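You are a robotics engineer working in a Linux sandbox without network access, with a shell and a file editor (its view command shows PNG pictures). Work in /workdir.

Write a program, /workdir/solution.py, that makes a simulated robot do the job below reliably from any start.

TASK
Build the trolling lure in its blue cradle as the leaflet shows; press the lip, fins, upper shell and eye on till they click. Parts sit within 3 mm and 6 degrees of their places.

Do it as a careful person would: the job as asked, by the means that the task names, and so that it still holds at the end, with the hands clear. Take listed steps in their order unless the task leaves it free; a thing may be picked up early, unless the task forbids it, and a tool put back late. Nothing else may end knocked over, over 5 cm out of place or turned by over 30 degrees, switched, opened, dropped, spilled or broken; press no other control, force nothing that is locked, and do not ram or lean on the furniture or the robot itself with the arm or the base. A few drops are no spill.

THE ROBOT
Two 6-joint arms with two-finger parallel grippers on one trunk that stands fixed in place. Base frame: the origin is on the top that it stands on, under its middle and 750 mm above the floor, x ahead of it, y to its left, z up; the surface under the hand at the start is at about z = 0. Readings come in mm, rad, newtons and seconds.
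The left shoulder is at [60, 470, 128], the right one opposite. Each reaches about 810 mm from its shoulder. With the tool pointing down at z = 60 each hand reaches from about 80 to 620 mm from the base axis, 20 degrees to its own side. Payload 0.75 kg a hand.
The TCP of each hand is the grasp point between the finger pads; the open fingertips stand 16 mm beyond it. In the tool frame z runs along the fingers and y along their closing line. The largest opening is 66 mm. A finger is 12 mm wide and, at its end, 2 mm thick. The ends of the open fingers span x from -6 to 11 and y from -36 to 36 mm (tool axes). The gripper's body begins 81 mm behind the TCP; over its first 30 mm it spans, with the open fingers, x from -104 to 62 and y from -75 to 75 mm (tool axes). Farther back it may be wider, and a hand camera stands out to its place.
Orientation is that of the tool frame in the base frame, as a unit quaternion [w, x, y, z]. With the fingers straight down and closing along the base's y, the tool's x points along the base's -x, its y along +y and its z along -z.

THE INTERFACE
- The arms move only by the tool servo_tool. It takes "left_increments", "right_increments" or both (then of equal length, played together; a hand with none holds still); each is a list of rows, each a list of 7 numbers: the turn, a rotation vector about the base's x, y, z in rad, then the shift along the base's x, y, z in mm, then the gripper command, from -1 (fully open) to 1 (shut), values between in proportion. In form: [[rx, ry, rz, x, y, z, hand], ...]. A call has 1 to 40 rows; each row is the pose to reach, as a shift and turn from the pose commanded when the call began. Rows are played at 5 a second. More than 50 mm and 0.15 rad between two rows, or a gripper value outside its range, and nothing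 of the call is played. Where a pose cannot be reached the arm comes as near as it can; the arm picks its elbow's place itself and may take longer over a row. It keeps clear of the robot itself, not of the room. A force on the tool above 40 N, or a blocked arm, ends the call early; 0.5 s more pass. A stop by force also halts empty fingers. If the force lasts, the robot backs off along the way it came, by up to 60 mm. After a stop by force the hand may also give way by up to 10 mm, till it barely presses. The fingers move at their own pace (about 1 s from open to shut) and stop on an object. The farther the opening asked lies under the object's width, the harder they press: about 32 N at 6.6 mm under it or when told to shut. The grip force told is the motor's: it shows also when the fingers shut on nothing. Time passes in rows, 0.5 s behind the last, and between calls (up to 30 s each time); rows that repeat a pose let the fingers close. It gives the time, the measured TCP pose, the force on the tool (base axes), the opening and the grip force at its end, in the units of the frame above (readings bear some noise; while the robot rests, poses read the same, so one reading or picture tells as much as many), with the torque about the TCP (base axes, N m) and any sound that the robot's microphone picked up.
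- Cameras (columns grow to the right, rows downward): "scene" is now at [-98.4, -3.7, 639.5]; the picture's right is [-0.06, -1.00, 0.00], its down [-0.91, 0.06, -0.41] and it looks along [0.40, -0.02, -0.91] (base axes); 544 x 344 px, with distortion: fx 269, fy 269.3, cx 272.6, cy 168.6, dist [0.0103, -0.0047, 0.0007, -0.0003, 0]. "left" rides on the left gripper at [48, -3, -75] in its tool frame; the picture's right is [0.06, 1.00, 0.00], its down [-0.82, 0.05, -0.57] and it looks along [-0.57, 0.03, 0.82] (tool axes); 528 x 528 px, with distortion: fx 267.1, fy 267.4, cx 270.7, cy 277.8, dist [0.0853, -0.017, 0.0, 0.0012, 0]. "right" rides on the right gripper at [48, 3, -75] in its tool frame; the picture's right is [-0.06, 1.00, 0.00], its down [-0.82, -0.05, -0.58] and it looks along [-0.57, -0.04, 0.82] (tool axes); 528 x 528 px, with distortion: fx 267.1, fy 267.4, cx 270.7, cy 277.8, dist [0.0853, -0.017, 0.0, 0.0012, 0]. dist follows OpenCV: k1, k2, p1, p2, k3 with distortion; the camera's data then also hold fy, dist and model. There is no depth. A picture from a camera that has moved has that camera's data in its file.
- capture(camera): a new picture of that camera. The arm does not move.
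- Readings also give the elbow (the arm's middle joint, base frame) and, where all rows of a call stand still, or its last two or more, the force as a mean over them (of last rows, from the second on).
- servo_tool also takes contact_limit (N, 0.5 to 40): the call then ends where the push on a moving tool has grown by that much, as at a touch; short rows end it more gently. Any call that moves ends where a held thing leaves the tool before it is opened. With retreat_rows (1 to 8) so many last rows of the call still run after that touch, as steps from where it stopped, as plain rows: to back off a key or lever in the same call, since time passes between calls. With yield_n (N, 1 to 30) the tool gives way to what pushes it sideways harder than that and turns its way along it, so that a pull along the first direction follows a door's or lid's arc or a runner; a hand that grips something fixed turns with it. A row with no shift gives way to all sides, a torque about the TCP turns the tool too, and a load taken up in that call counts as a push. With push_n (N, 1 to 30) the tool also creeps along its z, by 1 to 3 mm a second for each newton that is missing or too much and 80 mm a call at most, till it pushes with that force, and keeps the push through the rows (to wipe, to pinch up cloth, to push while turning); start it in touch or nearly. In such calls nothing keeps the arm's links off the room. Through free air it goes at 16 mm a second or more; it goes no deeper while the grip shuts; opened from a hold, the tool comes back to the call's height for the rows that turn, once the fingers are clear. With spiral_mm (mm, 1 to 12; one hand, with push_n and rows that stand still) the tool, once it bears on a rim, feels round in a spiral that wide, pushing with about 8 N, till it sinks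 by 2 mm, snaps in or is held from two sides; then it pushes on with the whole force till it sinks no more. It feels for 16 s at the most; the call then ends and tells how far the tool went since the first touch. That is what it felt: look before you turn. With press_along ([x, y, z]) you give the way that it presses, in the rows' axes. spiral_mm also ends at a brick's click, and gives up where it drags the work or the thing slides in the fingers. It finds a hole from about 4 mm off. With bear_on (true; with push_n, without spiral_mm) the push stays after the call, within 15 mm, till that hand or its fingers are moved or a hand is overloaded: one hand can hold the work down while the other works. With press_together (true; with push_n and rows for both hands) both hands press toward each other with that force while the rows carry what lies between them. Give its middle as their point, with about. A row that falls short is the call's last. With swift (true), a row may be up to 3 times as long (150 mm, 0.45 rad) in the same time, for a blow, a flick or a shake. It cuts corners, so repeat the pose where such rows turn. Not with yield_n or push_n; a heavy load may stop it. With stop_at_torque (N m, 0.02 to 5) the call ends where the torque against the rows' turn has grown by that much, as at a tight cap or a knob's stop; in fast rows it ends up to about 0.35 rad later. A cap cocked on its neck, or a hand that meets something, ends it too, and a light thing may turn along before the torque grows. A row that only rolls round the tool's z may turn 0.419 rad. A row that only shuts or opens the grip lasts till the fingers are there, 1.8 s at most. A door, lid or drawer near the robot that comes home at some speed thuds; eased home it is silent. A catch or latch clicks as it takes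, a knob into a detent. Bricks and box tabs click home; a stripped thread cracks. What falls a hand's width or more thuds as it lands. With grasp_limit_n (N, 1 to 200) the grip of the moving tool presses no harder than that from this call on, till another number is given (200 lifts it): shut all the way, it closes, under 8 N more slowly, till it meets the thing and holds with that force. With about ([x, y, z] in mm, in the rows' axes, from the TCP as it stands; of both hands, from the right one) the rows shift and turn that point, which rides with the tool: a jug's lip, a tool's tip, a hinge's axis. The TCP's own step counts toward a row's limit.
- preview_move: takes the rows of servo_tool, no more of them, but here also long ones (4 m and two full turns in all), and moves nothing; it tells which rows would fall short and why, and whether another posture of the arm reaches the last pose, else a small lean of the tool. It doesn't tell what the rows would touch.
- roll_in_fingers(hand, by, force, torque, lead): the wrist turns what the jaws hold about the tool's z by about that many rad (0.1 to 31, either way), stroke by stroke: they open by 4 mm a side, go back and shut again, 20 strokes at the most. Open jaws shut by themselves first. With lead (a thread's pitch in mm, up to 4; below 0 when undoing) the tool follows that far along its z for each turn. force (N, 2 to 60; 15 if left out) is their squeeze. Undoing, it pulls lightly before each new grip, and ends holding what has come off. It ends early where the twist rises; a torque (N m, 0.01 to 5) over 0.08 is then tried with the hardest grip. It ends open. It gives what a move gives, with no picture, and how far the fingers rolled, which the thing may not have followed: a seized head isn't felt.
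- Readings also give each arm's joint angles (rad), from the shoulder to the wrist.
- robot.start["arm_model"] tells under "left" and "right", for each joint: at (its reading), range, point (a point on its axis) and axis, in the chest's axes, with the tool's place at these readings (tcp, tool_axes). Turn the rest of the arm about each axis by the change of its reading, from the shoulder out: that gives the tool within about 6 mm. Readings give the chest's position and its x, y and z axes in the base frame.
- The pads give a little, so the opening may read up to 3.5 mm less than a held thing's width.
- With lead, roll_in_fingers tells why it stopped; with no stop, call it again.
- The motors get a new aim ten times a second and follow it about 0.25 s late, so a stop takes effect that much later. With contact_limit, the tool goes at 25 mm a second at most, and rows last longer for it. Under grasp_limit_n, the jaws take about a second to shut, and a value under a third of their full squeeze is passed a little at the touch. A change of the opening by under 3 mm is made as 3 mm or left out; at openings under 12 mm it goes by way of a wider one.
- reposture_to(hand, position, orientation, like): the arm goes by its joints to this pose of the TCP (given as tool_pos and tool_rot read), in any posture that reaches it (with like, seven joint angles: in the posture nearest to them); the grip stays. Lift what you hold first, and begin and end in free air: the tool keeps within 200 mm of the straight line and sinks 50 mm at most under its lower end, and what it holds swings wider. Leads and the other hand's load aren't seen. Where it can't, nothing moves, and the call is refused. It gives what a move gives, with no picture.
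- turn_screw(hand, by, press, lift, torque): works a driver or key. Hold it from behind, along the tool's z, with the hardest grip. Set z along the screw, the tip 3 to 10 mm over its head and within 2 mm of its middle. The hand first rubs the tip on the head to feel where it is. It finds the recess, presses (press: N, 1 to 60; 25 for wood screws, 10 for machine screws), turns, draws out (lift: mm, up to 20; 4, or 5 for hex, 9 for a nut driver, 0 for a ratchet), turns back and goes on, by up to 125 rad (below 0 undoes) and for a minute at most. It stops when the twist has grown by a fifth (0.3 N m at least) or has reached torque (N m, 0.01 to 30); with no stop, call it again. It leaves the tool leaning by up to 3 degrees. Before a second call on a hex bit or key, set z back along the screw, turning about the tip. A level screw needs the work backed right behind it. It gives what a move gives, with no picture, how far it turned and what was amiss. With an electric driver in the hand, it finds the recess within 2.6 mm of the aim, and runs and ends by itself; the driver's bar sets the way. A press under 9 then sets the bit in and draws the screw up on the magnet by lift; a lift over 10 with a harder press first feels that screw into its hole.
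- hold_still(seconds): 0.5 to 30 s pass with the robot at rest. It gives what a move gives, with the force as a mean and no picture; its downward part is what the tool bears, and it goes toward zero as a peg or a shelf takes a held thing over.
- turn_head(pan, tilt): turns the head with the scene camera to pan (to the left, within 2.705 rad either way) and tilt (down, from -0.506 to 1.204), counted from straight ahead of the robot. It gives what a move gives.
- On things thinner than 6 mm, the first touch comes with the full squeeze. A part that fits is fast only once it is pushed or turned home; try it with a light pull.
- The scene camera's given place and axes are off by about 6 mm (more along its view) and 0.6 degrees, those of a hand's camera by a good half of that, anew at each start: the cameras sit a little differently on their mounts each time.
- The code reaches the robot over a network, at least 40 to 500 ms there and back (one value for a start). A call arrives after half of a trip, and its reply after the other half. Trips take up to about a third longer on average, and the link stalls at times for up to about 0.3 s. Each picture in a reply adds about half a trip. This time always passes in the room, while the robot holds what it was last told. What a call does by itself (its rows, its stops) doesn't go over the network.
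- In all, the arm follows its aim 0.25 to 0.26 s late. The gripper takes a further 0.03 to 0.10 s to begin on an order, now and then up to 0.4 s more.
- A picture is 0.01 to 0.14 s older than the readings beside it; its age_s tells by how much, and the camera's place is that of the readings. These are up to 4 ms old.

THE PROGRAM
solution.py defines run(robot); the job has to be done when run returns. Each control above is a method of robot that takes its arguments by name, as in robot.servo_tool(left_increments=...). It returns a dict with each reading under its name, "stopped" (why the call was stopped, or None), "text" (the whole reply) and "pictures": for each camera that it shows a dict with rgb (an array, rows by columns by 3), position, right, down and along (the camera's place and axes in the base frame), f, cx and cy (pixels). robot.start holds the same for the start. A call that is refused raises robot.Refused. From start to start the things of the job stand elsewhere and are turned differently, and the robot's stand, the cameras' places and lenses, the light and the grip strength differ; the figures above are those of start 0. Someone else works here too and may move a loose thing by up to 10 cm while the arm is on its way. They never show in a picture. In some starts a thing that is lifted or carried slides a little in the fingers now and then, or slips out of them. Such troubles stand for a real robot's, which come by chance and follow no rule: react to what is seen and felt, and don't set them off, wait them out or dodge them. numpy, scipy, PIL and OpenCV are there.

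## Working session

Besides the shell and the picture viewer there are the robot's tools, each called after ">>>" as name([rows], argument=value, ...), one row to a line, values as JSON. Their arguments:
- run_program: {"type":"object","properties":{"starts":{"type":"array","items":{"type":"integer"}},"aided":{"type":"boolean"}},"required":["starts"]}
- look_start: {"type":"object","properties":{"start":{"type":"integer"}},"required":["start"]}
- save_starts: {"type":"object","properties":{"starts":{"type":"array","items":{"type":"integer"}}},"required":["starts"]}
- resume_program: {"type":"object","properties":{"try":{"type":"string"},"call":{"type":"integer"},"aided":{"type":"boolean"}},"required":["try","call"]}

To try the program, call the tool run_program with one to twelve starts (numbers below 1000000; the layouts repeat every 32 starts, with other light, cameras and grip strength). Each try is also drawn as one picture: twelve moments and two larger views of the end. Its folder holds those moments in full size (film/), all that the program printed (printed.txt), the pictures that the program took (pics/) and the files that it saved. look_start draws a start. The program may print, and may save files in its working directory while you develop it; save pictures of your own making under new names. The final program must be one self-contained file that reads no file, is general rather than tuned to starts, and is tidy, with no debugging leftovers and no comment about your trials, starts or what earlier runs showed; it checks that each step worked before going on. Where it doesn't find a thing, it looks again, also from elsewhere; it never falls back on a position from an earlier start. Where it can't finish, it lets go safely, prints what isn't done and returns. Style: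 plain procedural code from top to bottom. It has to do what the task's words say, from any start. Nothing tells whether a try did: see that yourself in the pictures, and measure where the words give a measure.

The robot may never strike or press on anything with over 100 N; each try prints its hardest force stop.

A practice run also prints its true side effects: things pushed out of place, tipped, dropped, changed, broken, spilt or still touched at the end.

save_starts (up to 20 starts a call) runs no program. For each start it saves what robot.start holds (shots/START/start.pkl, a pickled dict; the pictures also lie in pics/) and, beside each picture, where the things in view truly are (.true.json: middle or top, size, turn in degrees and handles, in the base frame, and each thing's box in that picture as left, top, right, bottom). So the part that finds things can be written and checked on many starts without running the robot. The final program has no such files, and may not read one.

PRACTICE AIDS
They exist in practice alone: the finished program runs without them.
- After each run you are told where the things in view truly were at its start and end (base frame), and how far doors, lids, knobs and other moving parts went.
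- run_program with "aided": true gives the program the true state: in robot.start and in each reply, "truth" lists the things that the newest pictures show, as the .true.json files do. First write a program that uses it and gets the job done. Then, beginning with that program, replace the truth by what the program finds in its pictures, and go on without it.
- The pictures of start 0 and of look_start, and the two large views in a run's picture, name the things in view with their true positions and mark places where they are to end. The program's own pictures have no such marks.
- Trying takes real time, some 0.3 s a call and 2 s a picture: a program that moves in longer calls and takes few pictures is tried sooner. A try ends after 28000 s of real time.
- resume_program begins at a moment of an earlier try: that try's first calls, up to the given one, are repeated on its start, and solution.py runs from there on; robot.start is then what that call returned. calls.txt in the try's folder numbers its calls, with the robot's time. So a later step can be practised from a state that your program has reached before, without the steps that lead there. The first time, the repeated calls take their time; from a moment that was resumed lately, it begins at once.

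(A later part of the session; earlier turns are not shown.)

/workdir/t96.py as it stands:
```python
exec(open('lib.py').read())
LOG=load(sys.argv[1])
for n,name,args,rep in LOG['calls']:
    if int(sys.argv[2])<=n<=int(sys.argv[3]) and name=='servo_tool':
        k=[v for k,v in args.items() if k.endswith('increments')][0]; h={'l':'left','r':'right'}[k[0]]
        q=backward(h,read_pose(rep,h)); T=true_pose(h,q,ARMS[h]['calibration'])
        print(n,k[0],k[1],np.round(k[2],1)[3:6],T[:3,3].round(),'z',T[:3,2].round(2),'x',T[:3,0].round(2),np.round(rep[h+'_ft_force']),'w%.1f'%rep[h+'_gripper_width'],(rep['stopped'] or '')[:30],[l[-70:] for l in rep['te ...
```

>>> run_program(starts=[128,129,130,131,132,133,134,135,136,137,139,141])

```text
start 128: the program ran to its end; ended at 1457 s after 806 calls; force stops 0; side effects: none; picture: runs/042_start128/film.png
truly, at the start (base frame, mm): lower lure shell middle [318.0, 79.0, 24.0], turned -90.0 degrees; lead ballast weight middle [79.0, 189.0, 21.0], turned -161.0 degrees; lead ballast weight middle [77.0, 232.0, 21.0], turned 12.0 degrees; brass ballast weight middle [266.0, 190.0, 20.0], turned 122.0 degrees; brass ballast weight middle [257.0, 248.0, 20.0], turned -20.0 degrees; rattle ball middle [246.0, 99.0, 16.0], turned -28.0 degrees; rattle ball middle [275.0, -48.0, 16.0], turned -9.0 degrees; hook swivel middle [240.0, 38.0, 23.0], turned -90.0 degrees; hook swivel middle [240.0, -24.0, 23.0], turned -90.0 degrees; hook swivel middle [240.0, -86.0, 23.0], turned -90.0 degrees; diving lip middle [205.0, -220.0, 26.0], turned 158.0 degrees; tail fin middle [74.0, -274.0, 12.0], turned 28.0 degrees; back fin middle [239.0, -281.0, 22.0], turned -172.0 degrees; belly fin middle [52.0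, -129.0, 4.0], turned 143.0 degrees; upper lure shell middle [318.0, -190.0, 30.0], turned -90.0 degrees; lure eye middle [193.0, -399.0, 7.0], turned 156.0 degrees
truly, at the end (base frame, mm): lower lure shell middle [146.0, -48.0, 35.0], turned -90.0 degrees; brass ballast weight middle [139.0, -78.0, 44.0], turned -51.0 degrees; hook swivel middle [147.0, 54.0, 44.0], turned 90.0 degrees; hook swivel middle [123.0, 16.0, 44.0], turned 179.0 degrees; hook swivel middle [129.0, -100.0, 44.0], turned 180.0 degrees; diving lip middle [121.0, 54.0, 44.0], turned -89.0 degrees; tail fin middle [74.0, -274.0, 12.0], turned 28.0 degrees; back fin middle [239.0, -281.0, 22.0], turned -172.0 degrees; belly fin middle [222.0, -144.0, 24.0], turned -94.0 degrees; upper lure shell middle [318.0, -190.0, 30.0], turned -90.0 degrees; lure eye middle [193.0, -399.0, 7.0], turned 156.0 degrees; steel parts dish middle [479.0, 550.0, 21.0], turned 90.0 degrees; lure work board middle [218.0, -50.0, 15.0], turned -90.0 degrees; lure cradle middle [146.0, -47.0, 26.0], turned -90.0 degrees; leaflet middle [488.0, -50.0, 133.0], turned -90.0 degrees; paint box middle [299.0, -740.0, 8.0], turned -175.0 degrees
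belly fin FAILED; Not done: belly fin, back fin, tail fin, upper shell, eye
calls 806 pics 209 sim t 1457 real 2528 cpu 194

start 129: the program ran to its end; ended at 1582 s after 926 calls; force stops 0; side effects: none; picture: runs/042_start129/film.png
truly, at the start (base frame, mm): lower lure shell middle [318.0, 179.0, 24.0], turned -90.0 degrees; lead ballast weight middle [160.0, 295.0, 21.0], turned 25.0 degrees; lead ballast weight middle [357.0, 308.0, 21.0], turned 18.0 degrees; brass ballast weight middle [316.0, 320.0, 20.0], turned -152.0 degrees; brass ballast weight middle [159.0, 238.0, 20.0], turned 2.0 degrees; rattle ball middle [257.0, 349.0, 16.0], turned -132.0 degrees; rattle ball middle [370.0, 185.0, 6.0], turned 178.0 degrees; rattle ball middle [230.0, 191.0, 16.0], turned 136.0 degrees; hook swivel middle [240.0, 138.0, 23.0], turned -90.0 degrees; hook swivel middle [240.0, 76.0, 23.0], turned -90.0 degrees; hook swivel middle [240.0, 14.0, 23.0], turned -90.0 degrees; diving lip middle [208.0, -107.0, 26.0], turned 103.0 degrees; tail fin middle [113.0, -207.0, 24.0], turned -90.0 degrees; back fin middle [202.0, -185.0, 19.0], turned -104.0 degrees; belly fin middle [96.0, -145.0, 14.0], turned 48.0 degrees; upper lure shell middle [318.0, -90.0, 30.0], turned -90.0 degrees
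truly, at the end (base frame, mm): lower lure shell middle [146.0, 51.0, 34.0], turned -90.0 degrees; hook swivel middle [123.0, 116.0, 44.0], turned 180.0 degrees; hook swivel middle [147.0, 154.0, 44.0], turned 90.0 degrees; diving lip middle [121.0, 154.0, 44.0], turned -91.0 degrees; tail fin middle [146.0, -62.0, 44.0], turned -90.0 degrees; back fin middle [173.0, 24.0, 44.0], turned -90.0 degrees; belly fin middle [127.0, -30.0, 44.0], turned -90.0 degrees; upper lure shell middle [146.0, 51.0, 54.0], turned -90.0 degrees; lure eye middle [150.0, 132.0, 62.0], turned -84.0 degrees; paint box middle [299.0, -640.0, 8.0], turned -175.0 degrees; leaflet middle [494.0, 89.0, 133.0], turned -89.0 degrees; lure work board middle [218.0, 50.0, 15.0], turned -90.0 degrees; lure cradle middle [146.0, 53.0, 26.0], turned -90.0 degrees; tall glass middle [501.0, -651.0, 75.0], turned 90.0 degrees; steel parts dish middle [479.0, 650.0, 21.0], turned 90.0 degrees
The lure is built.
calls 926 pics 212 sim t 1582 real 2684 cpu 152

start 130: the program ran to its end; ended at 1401 s after 879 calls; force stops 0; side effects: none; picture: runs/042_start130/film.png
truly, at the start (base frame, mm): lower lure shell middle [318.0, 129.0, 24.0], turned -90.0 degrees; lead ballast weight middle [86.0, 285.0, 21.0], turned -32.0 degrees; lead ballast weight middle [191.0, 165.0, 21.0], turned 180.0 degrees; brass ballast weight middle [149.0, 322.0, 10.0], turned 98.0 degrees; brass ballast weight middle [131.0, 280.0, 20.0], turned -166.0 degrees; rattle ball middle [266.0, 328.0, 6.0], turned -143.0 degrees; rattle ball middle [268.0, 201.0, 16.0], turned -90.0 degrees; rattle ball middle [212.0, 100.0, 16.0], turned 168.0 degrees; hook swivel middle [240.0, 88.0, 23.0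], turned -90.0 degrees; hook swivel middle [240.0, 26.0, 23.0], turned -90.0 degrees; hook swivel middle [240.0, -36.0, 23.0], turned -90.0 degrees; diving lip middle [246.0, -133.0, 31.0], turned -130.0 degrees; tail fin middle [53.0, -229.0, 9.0], turned -10.0 degrees; back fin middle [195.0, -262.0, 24.0], turned -173.0 degrees; belly fin middle [170.0, -158.0, 14.0], turned -79.0 degrees; upper lure shell middle [318.0, -140.0, 30.0], turned -90.0 degrees
truly, at the end (base frame, mm): lower lure shell middle [146.0, 2.0, 34.0], turned -90.0 degrees; hook swivel middle [123.0, 65.0, 44.0], turned -179.0 degrees; hook swivel middle [147.0, 104.0, 44.0], turned 90.0 degrees; diving lip middle [121.0, 104.0, 44.0], turned -90.0 degrees; tail fin middle [146.0, -112.0, 44.0], turned -90.0 degrees; back fin middle [174.0, -26.0, 44.0], turned -91.0 degrees; belly fin middle [127.0, -80.0, 44.0], turned -91.0 degrees; upper lure shell middle [146.0, 2.0, 54.0], turned -90.0 degrees; lure eye middle [151.0, 82.0, 62.0], turned -93.0 degrees; leaflet middle [494.0, 95.0, 133.0], turned -89.0 degrees; paint box middle [299.0, -690.0, 8.0], turned -175.0 degrees; steel parts dish middle [479.0, 600.0, 21.0], turned 90.0 degrees; art brush middle [494.0, -682.0, 126.0], turned 108.0 degrees; lure work board middle [218.0, 0.0, 15.0], turned -90.0 degrees; lure cradle middle [146.0, 3.0, 26.0], turned -90.0 degrees; tall glass middle [501.0, -701.0, 75.0], turned 90.0 degrees
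The lure is built.
calls 879 pics 206 sim t 1401 real 2443 cpu 134

start 131: the program ran to its end; ended at 3901 s after 2256 calls; force stops 0; side effects: none; picture: runs/042_start131/film.png
truly, at the start (base frame, mm): lower lure shell middle [418.0, 129.0, 24.0], turned -90.0 degrees; lead ballast weight middle [239.0, 266.0, 21.0], turned -90.0 degrees; lead ballast weight middle [166.0, 194.0, 11.0], turned 41.0 degrees; brass ballast weight middle [353.0, 268.0, 20.0], turned 116.0 degrees; brass ballast weight middle [194.0, 236.0, 20.0], turned -23.0 degrees; rattle ball middle [207.0, 152.0, 16.0], turned -69.0 degrees; rattle ball middle [326.0, 220.0, 24.0], turned -90.0 degrees; rattle ball middle [349.0, 169.0, 16.0], turned -19.0 degrees; hook swivel middle [340.0, 88.0, 23.0], turned -90.0 degrees; hook swivel middle [340.0, 26.0, 23.0], turned -90.0 degrees; hook swivel middle [340.0, -36.0, 23.0], turned -90.0 degrees; diving lip middle [346.0, -133.0, 31.0], turned -130.0 degrees; tail fin middle [221.0, -272.0, 24.0], turned 144.0 degrees; back fin middle [312.0, -307.0, 14.0], turned 81.0 degrees; belly fin middle [164.0, -141.0, 9.0], turned -128.0 degrees; upper lure shell middle [418.0, -140.0, 30.0], turned -90.0 degrees
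truly, at the end (base frame, mm): lower lure shell middle [245.0, 3.0, 34.0], turned -90.0 degrees; lead ballast weight middle [235.0, 19.0, 44.0], turned -119.0 degrees; lead ballast weight middle [234.0, 43.0, 44.0], turned 29.0 degrees; brass ballast weight middle [236.0, -5.0, 44.0], turned -89.0 degrees; brass ballast weight middle [238.0, -27.0, 44.0], turned 178.0 degrees; hook swivel middle [246.0, 105.0, 44.0], turned 92.0 degrees; hook swivel middle [221.0, 66.0, 44.0], turned -179.0 degrees; hook swivel middle [228.0, -49.0, 44.0], turned -180.0 degrees; diving lip middle [220.0, 105.0, 44.0], turned -90.0 degrees; tail fin middle [245.0, -111.0, 44.0], turned -89.0 degrees; back fin middle [273.0, -24.0, 44.0], turned -89.0 degrees; belly fin middle [226.0, -79.0, 44.0], turned -90.0 degrees; upper lure shell middle [306.0, 28.0, 26.0], turned -89.0 degrees; lure eye middle [250.0, 75.0, 51.0], turned 32.0 degrees; paint box middle [399.0, -690.0, 8.0], turned -175.0 degrees; lure cradle middle [245.0, 4.0, 26.0], turned -90.0 degrees
eye FAILED; Not done: eye
calls 2256 pics 566 sim t 3901 real 5576 cpu 323

start 132: the program ran to its end; ended at 2081 s after 1093 calls; force stops 0; side effects: none; picture: runs/042_start132/film.png
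truly, at the start (base frame, mm): lower lure shell middle [318.0, 129.0, 24.0], turned -90.0 degrees; lead ballast weight middle [300.0, 257.0, 21.0], turned 109.0 degrees; lead ballast weight middle [138.0, 299.0, 21.0], turned -150.0 degrees; brass ballast weight middle [197.0, 195.0, 20.0], turned 141.0 degrees; brass ballast weight middle [81.0, 162.0, 20.0], turned -64.0 degrees; rattle ball middle [270.0, 148.0, 16.0], turned -160.0 degrees; rattle ball middle [371.0, -59.0, 6.0], turned -145.0 degrees; hook swivel middle [240.0, 88.0, 23.0], turned -90.0 degrees; hook swivel middle [240.0, 26.0, 23.0], turned -90.0 degrees; hook swivel middle [240.0, -36.0, 23.0], turned -90.0 degrees; diving lip middle [246.0, -133.0, 31.0], turned -130.0 degrees; tail fin middle [137.0, -259.0, 14.0], turned -82.0 degrees; back fin middle [237.0, -316.0, 9.0], turned -174.0 degrees; belly fin middle [66.0, -97.0, 9.0], turned -144.0 degrees; upper lure shell middle [318.0, -140.0, 30.0], turned -90.0 degrees; lure eye middle [308.0, -289.0, 17.0], turned -43.0 degrees
truly, at the end (base frame, mm): lower lure shell middle [146.0, 3.0, 34.0], turned -90.0 degrees; lead ballast weight middle [137.0, 44.0, 44.0], turned 64.0 degrees; lead ballast weight middle [136.0, 19.0, 44.0], turned 100.0 degrees; hook swivel middle [240.0, 89.0, 23.0], turned -90.0 degrees; hook swivel middle [240.0, 27.0, 23.0], turned -90.0 degrees; hook swivel middle [240.0, -35.0, 23.0], turned -90.0 degrees; diving lip middle [246.0, -132.0, 31.0], turned -130.0 degrees; tail fin middle [137.0, -259.0, 14.0], turned -82.0 degrees; back fin middle [237.0, -316.0, 9.0], turned -174.0 degrees; belly fin middle [64.0, -97.0, 9.0], turned -138.0 degrees; upper lure shell middle [318.0, -139.0, 30.0],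 turned -90.0 degrees; lure eye middle [308.0, -288.0, 17.0], turned -43.0 degrees; steel parts dish middle [479.0, 600.0, 21.0], turned 90.0 degrees; paint box middle [299.0, -690.0, 8.0], turned -175.0 degrees; leaflet middle [490.0, 42.0, 133.0], turned -89.0 degrees; lure work board middle [218.0, 1.0, 15.0], turned -90.0 degrees
ball FAILED; Not done: ball, swivel, swivel, swivel, lip, belly fin, back fin, tail fin, upper shell, eye
calls 1093 pics 320 sim t 2081 real 3422 cpu 180

start 133: the program ran to its end; ended at 3032 s after 1654 calls; force stops 0; side effects: none; picture: runs/042_start133/film.png
truly, at the start (base frame, mm): lower lure shell middle [318.0, 179.0, 24.0], turned -90.0 degrees; lead ballast weight middle [65.0, 103.0, 11.0], turned -116.0 degrees; lead ballast weight middle [117.0, 211.0, 21.0], turned 63.0 degrees; brass ballast weight middle [96.0, 306.0, 20.0], turned 59.0 degrees; brass ballast weight middle [78.0, 24.0, 20.0], turned -99.0 degrees; rattle ball middle [270.0, 334.0, 16.0], turned 9.0 degrees; rattle ball middle [370.0, 277.0, 6.0], turned -43.0 degrees; rattle ball middle [245.0, 232.0, 16.0], turned -5.0 degrees; hook swivel middle [240.0, 138.0, 23.0], turned -90.0 degrees; hook swivel middle [240.0, 76.0, 23.0], turned -90.0 degrees; hook swivel middle [240.0, 14.0, 23.0], turned -90.0 degrees; diving lip middle [246.0, -83.0, 31.0], turned -130.0 degrees; tail fin middle [66.0, -146.0, 10.0], turned 52.0 degrees; back fin middle [191.0, -281.0, 7.0], turned -63.0 degrees; belly fin middle [172.0, -174.0, 14.0], turned 115.0 degrees; upper lure shell middle [318.0, -90.0, 30.0], turned -90.0 degrees
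truly, at the end (base frame, mm): lower lure shell middle [146.0, 53.0, 34.0], turned -90.0 degrees; diving lip middle [121.0, 155.0, 44.0], turned -90.0 degrees; tail fin middle [146.0, -61.0, 44.0], turned -90.0 degrees; back fin middle [174.0, 26.0, 44.0], turned -90.0 degrees; belly fin middle [127.0, -29.0, 44.0], turned -91.0 degrees; upper lure shell middle [146.0, 53.0, 54.0], turned -90.0 degrees; lure eye middle [224.0, -15.0, 17.0], turned -136.0 degrees; paint box middle [299.0, -640.0, 8.0], turned -175.0 degrees; art brush middle [484.0, -638.0, 126.0], turned 140.0 degrees; art brush middle [494.0, -632.0, 126.0], turned 108.0 degrees; lure work board middle [218.0, 50.0, 15.0], turned -90.0 degrees; lure cradle middle [146.0, 53.0, 26.0], turned -90.0 degrees; steel parts dish middle [479.0, 650.0, 21.0], turned 90.0 degrees; tall glass middle [501.0, -651.0, 75.0], turned 90.0 degrees; leaflet middle [491.0, 40.0, 133.0], turned -88.0 degrees
eye FAILED; Not done: eye
calls 1654 pics 317 sim t 3032 real 4393 cpu 220

start 134: the program ran to its end; ended at 1665 s after 941 calls; force stops 0; side effects: none; picture: runs/042_start134/film.png
truly, at the start (base frame, mm): lower lure shell middle [318.0, 79.0, 24.0], turned -90.0 degrees; lead ballast weight middle [213.0, 236.0, 21.0], turned 3.0 degrees; lead ballast weight middle [182.0, 101.0, 21.0], turned -176.0 degrees; brass ballast weight middle [320.0, 208.0, 20.0], turned -160.0 degrees; brass ballast weight middle [78.0, -4.0, 20.0], turned 0.0 degrees; rattle ball middle [121.0, 101.0, 16.0], turned -32.0 degrees; rattle ball middle [226.0, 170.0, 24.0], turned -90.0 degrees; rattle ball middle [295.0, -59.0, 16.0], turned 78.0 degrees; hook swivel middle [240.0, 38.0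, 23.0], turned -90.0 degrees; hook swivel middle [240.0, -24.0, 23.0], turned -90.0 degrees; hook swivel middle [240.0, -86.0, 23.0], turned -90.0 degrees; diving lip middle [227.0, -227.0, 26.0], turned -15.0 degrees; tail fin middle [152.0, -252.0, 24.0], turned -75.0 degrees; back fin middle [205.0, -380.0, 4.0], turned 170.0 degrees; belly fin middle [76.0, -238.0, 14.0], turned 151.0 degrees; upper lure shell middle [318.0, -190.0, 30.0], turned -90.0 degrees
truly, at the end (base frame, mm): lower lure shell middle [146.0, -48.0, 34.0], turned -90.0 degrees; hook swivel middle [123.0, 16.0, 44.0], turned 180.0 degrees; hook swivel middle [148.0, 54.0, 44.0], turned 90.0 degrees; diving lip middle [121.0, 54.0, 44.0], turned -90.0 degrees; tail fin middle [146.0, -162.0, 44.0], turned -90.0 degrees; back fin middle [174.0, -75.0, 44.0], turned -89.0 degrees; belly fin middle [127.0, -129.0, 44.0], turned -92.0 degrees; upper lure shell middle [146.0, -48.0, 54.0], turned -90.0 degrees; lure eye middle [150.0, 32.0, 62.0], turned 121.0 degrees; steel parts dish middle [479.0, 550.0, 21.0], turned 90.0 degrees; leaflet middle [476.0, -92.0, 133.0], turned -90.0 degrees; lure work board middle [218.0, -50.0, 15.0], turned -90.0 degrees; lure cradle middle [146.0, -47.0, 26.0], turned -90.0 degrees; paint box middle [299.0, -740.0, 8.0], turned -175.0 degrees
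The lure is built.
calls 941 pics 217 sim t 1664 real 2940 cpu 159

start 135: the program ran to its end; ended at 1562 s after 1012 calls; force stops 0; side effects: none; picture: runs/042_start135/film.png
truly, at the start (base frame, mm): lower lure shell middle [468.0, 179.0, 24.0], turned -90.0 degrees; lead ballast weight middle [233.0, 255.0, 21.0], turned 38.0 degrees; lead ballast weight middle [421.0, 321.0, 21.0], turned 51.0 degrees; brass ballast weight middle [225.0, 100.0, 20.0], turned -31.0 degrees; brass ballast weight middle [532.0, 287.0, 5.0], turned -90.0 degrees; rattle ball middle [470.0, 321.0, 16.0], turned -44.0 degrees; rattle ball middle [391.0, 240.0, 16.0], turned -169.0 degrees; rattle ball middle [389.0, 185.0, 16.0], turned 31.0 degrees; hook swivel middle [390.0, 138.0, 23.0], turned -90.0 degrees; hook swivel middle [390.0, 76.0, 23.0], turned -90.0 degrees; hook swivel middle [390.0, 14.0, 23.0], turned -90.0 degrees; diving lip middle [348.0, -160.0, 26.0], turned 107.0 degrees; tail fin middle [208.0, -22.0, 9.0], turned -9.0 degrees; back fin middle [467.0, -248.0, 14.0], turned 40.0 degrees; belly fin middle [253.0, -210.0, 23.0], turned 104.0 degrees; upper lure shell middle [468.0, -90.0, 30.0], turned -90.0 degrees
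truly, at the end (base frame, mm): lower lure shell middle [296.0, 51.0, 34.0], turned -90.0 degrees; hook swivel middle [298.0, 154.0, 44.0], turned 90.0 degrees; hook swivel middle [273.0, 116.0, 44.0], turned 180.0 degrees; diving lip middle [271.0, 153.0, 44.0], turned -89.0 degrees; tail fin middle [296.0, -63.0, 44.0], turned -90.0 degrees; back fin middle [324.0, 24.0, 44.0], turned -90.0 degrees; belly fin middle [277.0, -30.0, 44.0], turned -91.0 degrees; upper lure shell middle [296.0, 51.0, 54.0], turned -90.0 degrees; lure eye middle [301.0, 131.0, 62.0], turned 148.0 degrees; lure cradle middle [296.0, 53.0, 26.0], turned -90.0 degrees; paint box middle [449.0, -640.0, 8.0], turned -175.0 degrees; lure work board middle [368.0, 50.0, 15.0], turned -90.0 degrees
The lure is built.
calls 1012 pics 229 sim t 1562 real 2896 cpu 164

start 136: the program ran to its end; ended at 2753 s after 1043 calls; force stops 0; side effects: none; picture: runs/042_start136/film.png
truly, at the start (base frame, mm): lower lure shell middle [418.0, 29.0, 24.0], turned -90.0 degrees; lead ballast weight middle [177.0, -19.0, 21.0], turned 94.0 degrees; lead ballast weight middle [326.0, 151.0, 21.0], turned -52.0 degrees; brass ballast weight middle [151.0, 174.0, 5.0], turned -88.0 degrees; brass ballast weight middle [304.0, 203.0, 20.0], turned 92.0 degrees; rattle ball middle [294.0, 58.0, 16.0], turned -91.0 degrees; rattle ball middle [346.0, 63.0, 16.0], turned -72.0 degrees; rattle ball middle [364.0, 93.0, 16.0], turned 115.0 degrees; hook swivel middle [340.0, -12.0, 23.0], turned -90.0 degrees; hook swivel middle [340.0, -74.0, 23.0], turned -90.0 degrees; hook swivel middle [340.0, -136.0, 23.0], turned -90.0 degrees; diving lip middle [332.0, -220.0, 29.0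], turned -94.0 degrees; tail fin middle [213.0, -357.0, 24.0], turned -90.0 degrees; back fin middle [305.0, -399.0, 14.0], turned 62.0 degrees; belly fin middle [220.0, -280.0, 14.0], turned 44.0 degrees; upper lure shell middle [418.0, -240.0, 30.0], turned -90.0 degrees
truly, at the end (base frame, mm): lower lure shell middle [246.0, -97.0, 34.0], turned -90.0 degrees; lead ballast weight middle [45.0, -28.0, 6.0], turned 153.0 degrees; lead ballast weight middle [235.0, -57.0, 44.0], turned -90.0 degrees; brass ballast weight middle [151.0, 174.0, 5.0], turned -88.0 degrees; rattle ball middle [294.0, 58.0, 16.0], turned -91.0 degrees; hook swivel middle [340.0, -12.0, 23.0], turned -90.0 degrees; hook swivel middle [340.0, -74.0, 23.0], turned -90.0 degrees; diving lip middle [332.0, -220.0, 29.0], turned -94.0 degrees; tail fin middle [213.0, -357.0, 24.0], turned -90.0 degrees; back fin middle [305.0, -399.0, 14.0], turned 62.0 degrees; belly fin middle [220.0, -280.0, 14.0], turned 44.0 degrees; upper lure shell middle [418.0, -240.0, 30.0], turned -90.0 degrees; lure cradle middle [246.0, -97.0, 26.0], turned -90.0 degrees; lure work board middle [318.0, -100.0, 15.0], turned -90.0 degrees; steel parts dish middle [579.0, 500.0, 21.0], turned 90.0 degrees
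lead FAILED; Not done: lead, brass, brass, ball, ball, ball, swivel, swivel, swivel, lip, belly fin, back fin, tail fin, upper shell, eye
calls 1043 pics 431 sim t 2753 real 4044 cpu 741

start 137: the program ran to its end; ended at 1588 s after 894 calls; force stops 0; side effects: none; picture: runs/042_start137/film.png
truly, at the start (base frame, mm): lower lure shell middle [318.0, 179.0, 24.0], turned -90.0 degrees; lead ballast weight middle [129.0, 236.0, 21.0], turned -1.0 degrees; lead ballast weight middle [64.0, 147.0, 11.0], turned 1.0 degrees; brass ballast weight middle [220.0, 370.0, 5.0], turned -1.0 degrees; brass ballast weight middle [133.0, 338.0, 20.0], turned -13.0 degrees; rattle ball middle [320.0, 355.0, 16.0], turned -62.0 degrees; rattle ball middle [226.0, 270.0, 24.0], turned -90.0 degrees; rattle ball middle [206.0, 212.0, 16.0], turned 17.0 degrees; hook swivel middle [240.0, 138.0, 23.0], turned -90.0 degrees; hook swivel middle [240.0, 76.0, 23.0], turned -90.0 degrees; hook swivel middle [240.0, 14.0, 23.0], turned -90.0 degrees; diving lip middle [223.0, -120.0, 26.0], turned 72.0 degrees; tail fin middle [96.0, -223.0, 19.0], turned 79.0 degrees; back fin middle [208.0, -311.0, 4.0], turned -53.0 degrees; belly fin middle [137.0, -126.0, 14.0], turned 51.0 degrees; upper lure shell middle [318.0, -90.0, 30.0], turned -90.0 degrees
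truly, at the end (base frame, mm): lower lure shell middle [146.0, 51.0, 34.0], turned -90.0 degrees; hook swivel middle [123.0, 115.0, 44.0], turned -180.0 degrees; hook swivel middle [148.0, 152.0, 44.0], turned 90.0 degrees; diving lip middle [121.0, 153.0, 44.0], turned -90.0 degrees; tail fin middle [146.0, -63.0, 44.0], turned -90.0 degrees; back fin middle [174.0, 24.0, 44.0], turned -90.0 degrees; belly fin middle [127.0, -30.0, 44.0], turned -91.0 degrees; upper lure shell middle [146.0, 51.0, 54.0], turned -90.0 degrees; lure eye middle [151.0, 131.0, 62.0], turned -100.0 degrees; paint box middle [299.0, -640.0, 8.0], turned -175.0 degrees; art brush middle [484.0, -638.0, 126.0], turned 140.0 degrees; lure work board middle [218.0, 50.0, 15.0], turned -90.0 degrees; lure cradle middle [146.0, 53.0, 26.0], turned -90.0 degrees; tall glass middle [501.0, -651.0, 75.0], turned 90.0 degrees; steel parts dish middle [479.0, 650.0, 21.0], turned 90.0 degrees; leaflet middle [491.0, 14.0, 133.0], turned -89.0 degrees
The lure is built.
calls 894 pics 206 sim t 1588 real 2810 cpu 147

start 139: the program ran to its end; ended at 1637 s after 961 calls; force stops 0; side effects: none; picture: runs/042_start139/film.png
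truly, at the start (base frame, mm): lower lure shell middle [468.0, 29.0, 24.0], turned -90.0 degrees; lead ballast weight middle [455.0, 167.0, 21.0], turned -162.0 degrees; lead ballast weight middle [350.0, 86.0, 21.0], turned -12.0 degrees; brass ballast weight middle [368.0, 227.0, 10.0], turned 32.0 degrees; brass ballast weight middle [375.0, 196.0, 20.0], turned -72.0 degrees; rattle ball middle [376.0, 120.0, 24.0], turned -90.0 degrees; rattle ball middle [395.0, 79.0, 16.0], turned 115.0 degrees; hook swivel middle [390.0, -12.0, 23.0], turned -90.0 degrees; hook swivel middle [390.0, -74.0, 23.0], turned -90.0 degrees; hook swivel middle [390.0, -136.0, 23.0], turned -90.0 degrees; diving lip middle [378.0, -250.0, 26.0], turned -151.0 degrees; tail fin middle [216.0, -275.0, 9.0], turned 78.0 degrees; back fin middle [345.0, -452.0, 4.0], turned -75.0 degrees; belly fin middle [331.0, -311.0, 14.0], turned -42.0 degrees; upper lure shell middle [468.0, -240.0, 30.0], turned -90.0 degrees; lure eye middle [385.0, -371.0, 17.0], turned 50.0 degrees
truly, at the end (base frame, mm): lower lure shell middle [295.0, -98.0, 34.0], turned -90.0 degrees; hook swivel middle [279.0, -150.0, 44.0], turned 180.0 degrees; hook swivel middle [273.0, -34.0, 44.0], turned -180.0 degrees; hook swivel middle [297.0, 4.0, 44.0], turned 90.0 degrees; diving lip middle [271.0, 4.0, 44.0], turned -90.0 degrees; tail fin middle [295.0, -212.0, 44.0], turned -91.0 degrees; back fin middle [323.0, -125.0, 44.0], turned -90.0 degrees; belly fin middle [276.0, -180.0, 44.0], turned -91.0 degrees; upper lure shell middle [295.0, -98.0, 54.0], turned -90.0 degrees; lure eye middle [300.0, -18.0, 62.0], turned -88.0 degrees; lure cradle middle [295.0, -97.0, 26.0], turned -90.0 degrees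; lure work board middle [368.0, -100.0, 15.0], turned -90.0 degrees; steel parts dish middle [629.0, 500.0, 21.0], turned 90.0 degrees
The lure is built.
calls 961 pics 219 sim t 1636 real 3017 cpu 165

start 141: the program ran to its end; ended at 1281 s after 705 calls; force stops 0; side effects: none; picture: runs/042_start141/film.png
truly, at the start (base frame, mm): lower lure shell middle [368.0, 129.0, 24.0], turned -90.0 degrees; lead ballast weight middle [314.0, 237.0, 21.0], turned -151.0 degrees; lead ballast weight middle [270.0, 250.0, 21.0], turned 74.0 degrees; rattle ball middle [275.0, 131.0, 16.0], turned -91.0 degrees; rattle ball middle [259.0, 44.0, 16.0], turned -151.0 degrees; hook swivel middle [290.0, 88.0, 23.0], turned -90.0 degrees; hook swivel middle [290.0, 26.0, 23.0], turned -90.0 degrees; hook swivel middle [290.0, -36.0, 23.0], turned -90.0 degrees; diving lip middle [278.0, -87.0, 12.0], turned 9.0 degrees; tail fin middle [163.0, -257.0, 24.0], turned -90.0 degrees; back fin middle [238.0, -261.0, 24.0], turned -90.0 degrees; belly fin middle [175.0, -176.0, 14.0], turned -66.0 degrees; upper lure shell middle [368.0, -140.0, 30.0], turned -90.0 degrees; lure eye middle [267.0, -349.0, 7.0], turned -123.0 degrees; lure cradle middle [196.0, 3.0, 26.0], turned -90.0 degrees; lure work board middle [268.0, 0.0, 15.0], turned -90.0 degrees
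truly, at the end (base frame, mm): lower lure shell middle [196.0, 2.0, 34.0], turned -90.0 degrees; hook swivel middle [173.0, 66.0, 44.0], turned 179.0 degrees; hook swivel middle [197.0, 104.0, 44.0], turned 90.0 degrees; hook swivel middle [179.0, -50.0, 44.0], turned 178.0 degrees; diving lip middle [278.0, -87.0, 12.0], turned 9.0 degrees; tail fin middle [163.0, -257.0, 24.0], turned -90.0 degrees; back fin middle [238.0, -261.0, 24.0], turned -90.0 degrees; belly fin middle [175.0, -176.0, 14.0], turned -66.0 degrees; upper lure shell middle [368.0, -140.0, 30.0], turned -90.0 degrees; lure eye middle [267.0, -349.0, 7.0], turned -123.0 degrees; paint box middle [349.0, -690.0, 8.0], turned -175.0 degrees; steel parts dish middle [529.0, 600.0, 21.0], turned 90.0 degrees; lure work board middle [268.0, 0.0, 15.0], turned -90.0 degrees; lure cradle middle [196.0, 3.0, 26.0], turned -90.0 degrees; leaflet middle [538.0, -59.0, 133.0], turned -88.0 degrees
lip FAILED; Not done: lip, belly fin, back fin, tail fin, upper shell, eye
calls 705 pics 209 sim t 1281 real 2393 cpu 285
```

```bash
cd /workdir; python3 sm.py 042_start128 'belly' | cut -c1-900; python3 sm.py 042_start132 'ball' | cut -c1-900;  python3 sm.py 042_start141 'lip' | cut -c1-900; python3 sm.py 042_start136 'lead' | cut -c1-1500; python3 sm.py 042_start133 'eye|upper' | cut -c1-1800; python3 sm.py 042_start131 'eye|upper' | cut -c1-2500
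```

```text
128 587 belly fin 0: Rr50. w7.9@607 {down [-0.5 -2.4 -0.1] r[ 0.2 -1.1 0. ] [2.11 } S Lr45. w7.9@640 {down [-2.1 1.7 0.8] r[-0.6 0.5 0.9] [ 0.29 -0} S Rr52. w7.6@674 {down [-1.3 -1.2 0.6] r[-0. 0.4 -0.3] [-2.85 -} S Rr63. w7.9@710 {down [-0.6 -0.8 0.9] r[-0.9 -1. 0.2] [-1.01 -} S Linf Linf Linf Linf Linf Linf Linf Linf Linf Linf Linf Linf Linf Linf Linf Linf Linf Linf Linf Linf {park both}
132 328 ball 0: L0.1 w10.1@343 mm h3.4 s.21 s.00 S {strayed ball@[-62.8 63.4 50.2] s0.40 [-1.8 1. 6.} L0.0 c.20 SSSS L0.1 w10.1@411 m {bumped } m {bumped } mm {bumped } m {bumped } m {bumped } m {bumped } mm h8.9 <[1.2,-4.3,-3.5> f5.0 m {bumped } mm {bumped } mm {bumped } m {bumped } m {bumped } m {bumped } mm {bumped } {down [-1.5 4.1 -1.2] r[ 0.6 -0.2 0.6] [ 1.8 0} SSSS R5.6 w10.1@644 mmmm h8.5 <[1.8,6.2,-3.7]> f4.8 s.82
132 692 ball 1: S L0.6 c.26 w10.1@759 mm h2.1 s.75
132 777 ball 2: S L1.7 w0.0@851 SSSSSSSSS L1.3 c.19 SSSSSSSSSSSSSSSS {park both}
141 598 lip 0: SSSSSSSS {park both}
136 110 lead 0: R0.2 w11.6@131 <stoppedinrow9(> {LOST lead@[-92.5 52.9 92.4] s0.91} S L0.7 w11.6@158 mm h1.6 s.61
136 181 lead 1: Lr18. c.24 SSSSSS Linf SSSSSSSSSS Linf SSSSSSSSSSSSSSSS Linf S Linf S R0.0 c.22 SS Rr16. c.18 SS Rr80. c.13 SSSSSSSSSSSSSSSS Linf SSSSSSSSSSSSSSSS Rr28. c.07 SSSSSSSSSS Linf SSSS R3.7 c.10 SSSSS Lr34. c.07 SSSSSS Linf SS Rr17. c.24 SSS Linf S R0.1 c.17 SSSSS Rr17. c.25 SSSSSSS Linf SSSSS Linf S Rr33. c.15 SSS R4.0 c.00 SSSSS Linf SS Lr16. c.17 SSSS {park both}
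133 780 upper shell 0: R0.8 w52.4@800 mm h6.4 p18 <snap> p21
133 828 eye 0: L1.1 c.29 S Rr16. w12.3@860 {down [ 0.3 0.6 -0.2] r[ 0.1 0.8 -0.3] [-2.5 -} S Rr45. w12.3@894 {down [-1.8 -1.7 -0.2] r[ 2.2 -1.5 0.1] [-0.5 } Rr29. w12.3@923 {down [-0.6 -2.3 -0.7] r[ 0.9 -0.4 -0.1] [0.1 } S Rr57. w12.3@959 {down [-4.4 -1.2 -0.5] r[ 1. -0.4 -0.5] [3.1 2} Rr40. w12.3@994 {down [ 1. 0.2 -1. ] r[ 0.8 -0. -0.4] [1.3 0. } S Rr69. w12.6@1031 {down [-0.7 0.3 0.2] r[ 0.9 -0.1 -0.2] [ 2.4 -} Rr52. w12.3@1068 {down [ 0.5 0.6 -0.9] r[ 1.2 -0.2 -0.5] [ 0.9 } SS Rr81. w12.6@1109 {down [-0. 0.1 -0.8] r[ 1.5 -1.2 0.1] [-2.7 -3} Rr65. w12.3@1141 {down [-0.3 -2. -0.9] r[ 1.3 0. -0.7] [2.1 0.5} Rr71. w12.3@1178 {down [-0.7 -0.3 -1. ] r[ 1. -0.1 -0.7] [2.4 1} S Rr99. w12.3@1213 {down [ 1.5 -2.2 -0.6] r[0.5 0.1 0.3] [ 1.1 -0} Rr83. w12.3@1247 {down [-1.1 -2.1 -1. ] r[ 0.5 -0.3 -0.4] [-2.7} S Rr111 w12.3@1285 {down [-2.1 -2.6 -0.7] r[ 1.6 -0.4 0. ] [ 3.2 } Rr94. w12.3@1319 {down [ 0.6 -0.3 -0.9] r[ 1.3 -0.3 -0.6] [2. 1} S Rr123 w12.6@1357 {down [-1.4 -0.2 -0.3] r[ 1. -0.2 -0.1] [2. 0.} Rr107 w12.3@1394 {down [-0.4 -0.4 -1. ] r[ 0.7 -0.1 -0.8] [-3.1} S Rr135 w12.6@1431 {down [-3.7 -0.5 -0.7] r[ 1.8 -1.2 -0.1] [ 1.2} Rr119 w12.3@1466 {down [-0.4 -1.6 -1.3] r[ 1.1 -0. -0.1] [1.7 0} S Rr147 w12.6@1501 {down [ 0.7 0.5 -0.4] r[ 1.8 -1.2 -0. ] [-4.1 } Rr131 w12.3@1532 {down [-0.4 -2.5 -0.7] r[ 0.9 -0.2 -0.4] [-2.4} SS Rr159 w12.6@1565 {down [-2.5 -0.3 -0.2] r[ 1.5 -1.3 -0.5] [-3. } Rr143 w12.3@1595 {down [-0.6 -0.1 -0.2] r[ 0.5 -0.1 -0.1] [-2.6} SS Rr171 w12.6@1636 {down [-0.6 1.1 -0.5] r[ 2.2 -1.1 -0.2] [1.6 1} {park both}
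131 789 upper shell 0: R0.3 w52.7@812 mmmm h5.5 p24 s.57 POKE0.1 p30 s.51 POKE0.4 p30 s.51 {unclicked } L0.3 w52.7@917 mmmm h1.6 p24 s.72 POKE-0.2 p30 s.67 POKE0.0 p30 s.66 {unclicked } L0.0 w52.2@1033 mmmm h1.8 p24 s.73 POKE-0.3 p30 s.67 POKE0.2 p30 s.67 {unclicked } L0.0 w52.4@1128 mmm h0.5 p24 s.72 POKE-0.0 p30 s.67 POKE0.1 p30 s.65 {unclicked } L0.0 w51.3@1235 mmm h0.5 p24 s.71 POKE-0.0 p30 s.66 POKE0.1 p30 s.66 {unclicked }
131 1310 eye 0: R2.0 w12.4@1326 mmm h3.8 <stoppedinrow3(> f0.6 p24 s.53 POKE-2.1 p30 s.13 s.12 {strayed eye@[-67.1 80.6 65.3] s0.71 [ 2.8 -0.1 -} L17. w12.4@1417 mm h1.2 p12 <snap> p24 s.57 POKE-0.8 p30 s.50 POKE-0.4 p30 s.51 {unclicked } L0.2 <pop> w12.4@1500 mm h0.1 p15 <snap> p24 s.54 POKE-1.1 p30 s.54 POKE-1.0 p30 s.63 {unclicked } L0.2 w12.4@1587 mm h6.9 <[-2.7,0.6,0.2]> f6.8 m {bumped } m <pop> m h0.6 p24 s.02 s.04 SSSSSSSSSSSS POKE-3.3 p30 s.04 s.03 SSSSSSSSSSSS POKE-2.6 p30 s.03 s.03 SSSSSSSSSSSS {unclicked } L0.3 c.11 SSSSSSSSSSSSSSSS {park both}
```

```bash
cd /workdir; sed -n '/===== belly fin/,$p' runs/042_start128/trace.txt | grep -v " watch\| lifted\| shut" | cut -c1-150 | head -44; cat vw.py hv.py | head -40
```

```text
587 ===== belly fin 0
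587 MARK belly fin0 954
587 plan right belly fin@[-164.5 -78.9 4.2] s0.62 True 50.21
599 confirm belly fin@[-164.5 -78.9 4.2] s0.62 belly fin@[-164.9 -78.4 2.8] s0.65
599 rested [ 0.1 -0.1 0.9] r[0.5 1.9 0.7] 0.60 0.65
605 at right [ 1.1 -0.5 -0.1] r[0.2 0.1 0.4] lean 2 50.03
614 down [-0.5 -2.4 -0.1] r[ 0.2 -1.1 0. ] [2.11 1.08 4.7 ]
621 rested [-0. -0.1 0.1] r[ 5. -0.2 0.6] 0.71 0.74
621 search belly fin 2 False {}
621 plan left belly fin@[80.7 19.8 14.3] s0.75 True 45.57
628 confirm belly fin@[80.7 19.8 14.3] s0.75 belly fin@[80.4 19.2 14. ] s0.62
628 rested [0.2 0.1 0.2] r[1.5 0.5 0.3] 0.62 0.62
638 at left [ 0.6 -0.4 0.4] r[-1.1 0.1 0.4] lean 30 45.17
646 down [-2.1 1.7 0.8] r[-0.6 0.5 0.9] [ 0.29 -0.9 10.1 ]
656 rested [0.1 0.1 0.6] r[-2.5 -0. 0.4] 0.76 0.78
656 search belly fin 2 False {}
656 plan right belly fin@[60.8 -5.1 14.4] s0.78 True 52.99
666 confirm belly fin@[60.8 -5.1 14.4] s0.78 belly fin@[61. -4.9 14. ] s0.62
666 rested [-0. -0. 0.1] r[-0.8 -1.1 0.6] 0.62 0.62
672 at right [-0.3 0.3 0.2] r[ 0.5 -0.8 -0.2] lean 20 52.86
681 down [-1.3 -1.2 0.6] r[-0. 0.4 -0.3] [-2.85 -4.47 6. ]
690 rested [ 0. -0. 0.1] r[-0.6 1.1 0.1] 0.77 0.78
690 search belly fin 2 False {}
690 plan right belly fin@[-12.6 -66.4 14.4] s0.78 True 63.67
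699 confirm belly fin@[-12.6 -66.4 14.4] s0.78 belly fin@[-11.2 -66.3 14.2] s0.53
699 rested [-1. 0.3 0.1] r[ 3.5 -1.9 -2.4] 0.57 0.53
708 at right [-0.5 -0. 0. ] r[ 0.9 -0. -0.3] lean 30 63.51
717 down [-0.6 -0.8 0.9] r[-0.9 -1. 0.2] [-1.01 -0.69 7.2 ]
725 rested [ 7.1 -0.8 2.4] r[ -4.6 -57.1 -1.4] 0.07 0.78
725 search belly fin 2 False {}
725 plan left belly fin@[ 3.7 -94.9 23.9] s0.78 False inf
729 rested [ 6.2 -0.3 2.2] r[ -4.4 -57.1 -1. ] 0.08 0.80
729 plan left belly fin@[ 3.8 -94.8 24. ] s0.80 False inf
733 rested [ 6.2 -0.5 2.2] r[ -5.1 -57.1 -2. ] 0.08 0.78
733 plan left belly fin@[ 3.8 -94.8 24.1] s0.79 False inf
737 rested [ 6.4 -0.4 2.3] r[ -4.2 -57.1 -1. ] 0.07 0.80
737 plan left belly fin@[ 3.8 -94.9 24. ] s0.80 False inf
741 rested [ 6. -0.5 2.1] r[ -5.2 -57.1 -2.6] 0.09 0.77
741 plan left belly fin@[ 3.8 -94.9 24.2] s0.78 False inf
745 rested [ 6.7 -0.5 2.3] r[ -4.5 -57.1 -1. ] 0.07 0.77
745 plan left belly fin@[ 3.8 -94.8 24. ] s0.76 False inf
749 rested [ 6.2 -0.3 2.3] r[ -4.7 -57.1 -1. ] 0.09 0.80
749 plan left belly fin@[ 3.8 -94.8 23.9] s0.80 False inf
753 rested [ 6.1 -0.3 2.3] r[ -4.9 -57.1 -1.9] 0.08 0.78
# vw.py size run.start:call[:count] ... whole pictures
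exec(open('lib.py').read())
size=int(sys.argv[1]); ims=[]
for a in sys.argv[2:]:
    run,n,*c=a.split(':'); L=load(run.replace('.','_start')); V=[d for d in L['views'] if d['n']>=int(n)][:int(c[0] if c else 1)]
    for d in V: ims.append(label(cv2.resize((255*(view_of(d)['rgb']/255.)**.75).astype(np.uint8),(size,size),interpolation=cv2.INTER_AREA),'%s:%d %s'%(run[-2:],d['n'],d['hand'][0])))
mont(ims,1560//size)
# hv.py size mm run.start:call[:count] ... crops round the held part (or the part of the tag) at the last looks before call, with the pose fitted from them
exec(open('lib.py').read())
size=int(sys.argv[1]); R=float(sys.argv[2]); ims=[]
for a in sys.argv[3:]:
    run,n,*c=a.split(':'); L=load(run.replace('.','_start')); V=[d for d in L['views'] if d['n']<=int(n)][-int(c[0] if c else 2):]
    for d in V:
        v=view_of(d); PARTS[:]=d['parts']
        held=[p for p in PARTS if p['hand']]
        cand=[p for p in PARTS if p['kind']==d['tag'][0]] or [p for e in L['views'] if e['n']<=d['n'] for p in e['parts'] if p['kind']==d['tag'][0]][-1:]
        p=(held or [min(cand,key=lambda p:np.linalg.norm(p['pose'][:3,3]-d['tools'][d['hand']][:3,3]))])[0]
        top=([q for q in PARTS if q['kind']=='upper shell' and q['seat']==0] or [lure()])[0]
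        r=R*267/np.linalg.norm(v['pose'][:3,3]-p['pose'][:3,3])
        ims.append(label(crop(views_on(p,[v])[0],p['kind'],p['pose'],r=r,size=size,also=[(top['kind'],top['pose'])]*(top is not p)),'%s:%d %s'%(run[-2:],d['n'],d['hand'][0])))
mont(ims,1560//size)
```

```bash
cd /workdir; python3 hv.py 300 42 042.128:599:2 042.128:628:2 042.128:666:1 042.128:699:2  042.128:725:2 042.128:733:1
```

```text
(no output)
```

View /workdir/v/b.png

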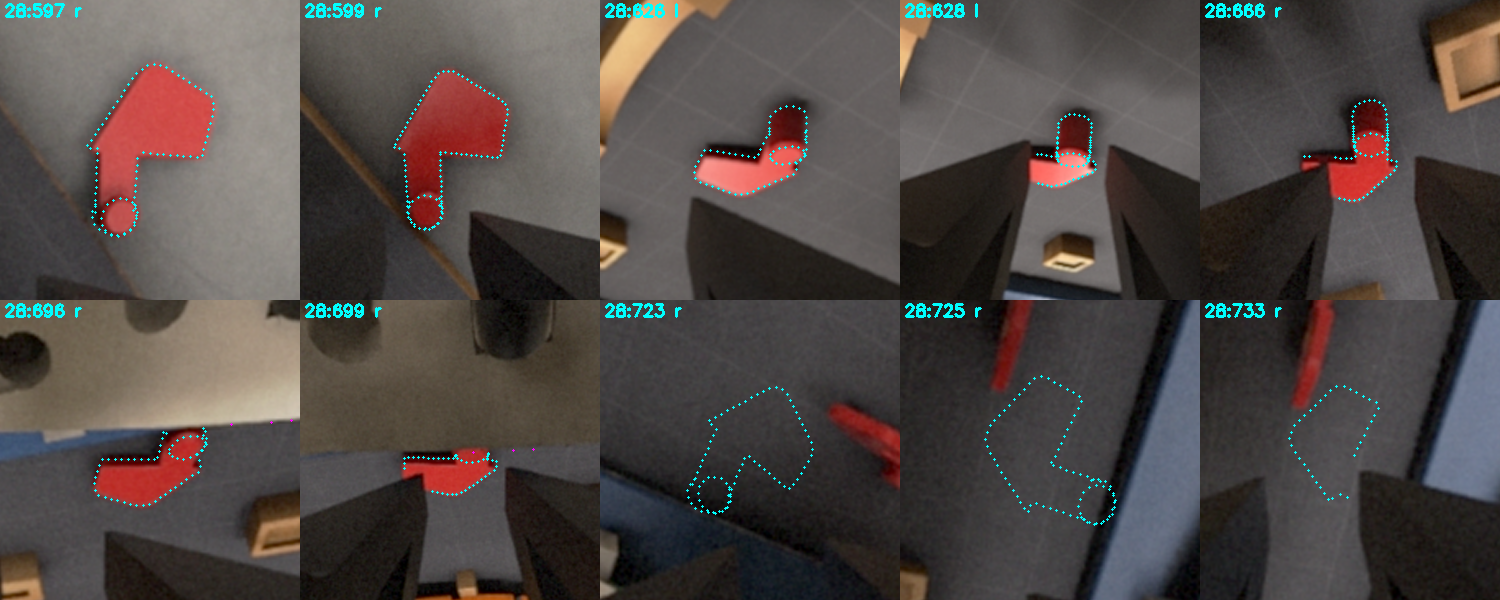

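```bash
cd /workdir; python3 t96.py 042_start128 600 720 | awk '$1==605||$1==613||$1==614||$1==638||$1==646||$1==672||$1==681||$1==708||$1==717' | cut -c1-150; python3 hv.py 260 30 042.133:842:2 042.133:858:1 042.133:892:1 042.133:921:1 042.133:957:1 042.133:992:2 042.133:1029:2 042.133:1066:2
```

```text
605 r 3 [ 0.5  0.4 -3. ] [-154.  -76.   10.] z [ 0.04 -0.04 -1.  ] x [-0.63 -0.77  0.  ] [-1.  0. 10.] w18.0  
613 r 8 [ -4.1  -5.8 -21.9] [73. -2. 40.] z [ 0.75  0.19 -0.64] x [-0.62 -0.16 -0.77] [0. 0. 2.] w7.9  
614 r 4 [-0.7 -2.1 -6.8] [73. -3. 37.] z [ 0.75  0.19 -0.63] x [-0.61 -0.15 -0.78] [2. 1. 5.] w7.9  
638 l 3 [-0.9 -3.2  0.5] [94. 20. 18.] z [-0.4  -0.32 -0.86] x [ 0.75  0.43 -0.51] [-1.  1. -1.] w17.6  
646 l 4 [ 1.1  2.6 -4.6] [63. 21. 41.] z [-0.4  -0.67 -0.63] x [-0.31 -0.55  0.78] [ 0. -1. 10.] w7.9  
672 r 4 [-1.8 -4.3 -6. ] [ 51. -14.  19.] z [ 0.06  0.36 -0.93] x [-0.27 -0.89 -0.36] [0. 1. 2.] w17.6  
681 r 3 [ 0.3  0.8 -3.7] [  4. -60.  41.] z [-0.76 -0.   -0.65] x [-0.65  0.    0.76] [-3. -4.  6.] w7.6  
708 r 3 [-0.5  0.1 -1.4] [-21. -59.  21.] z [ 0.51  0.   -0.86] x [-0.86  0.07 -0.51] [3. 4. 1.] w17.6  
717 r 4 [-0.2 -0.9 -6.7] [  2. -74.  38.] z [ 0.78  0.01 -0.63] x [0.63 0.02 0.78] [-1. -1.  7.] w7.9  
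```

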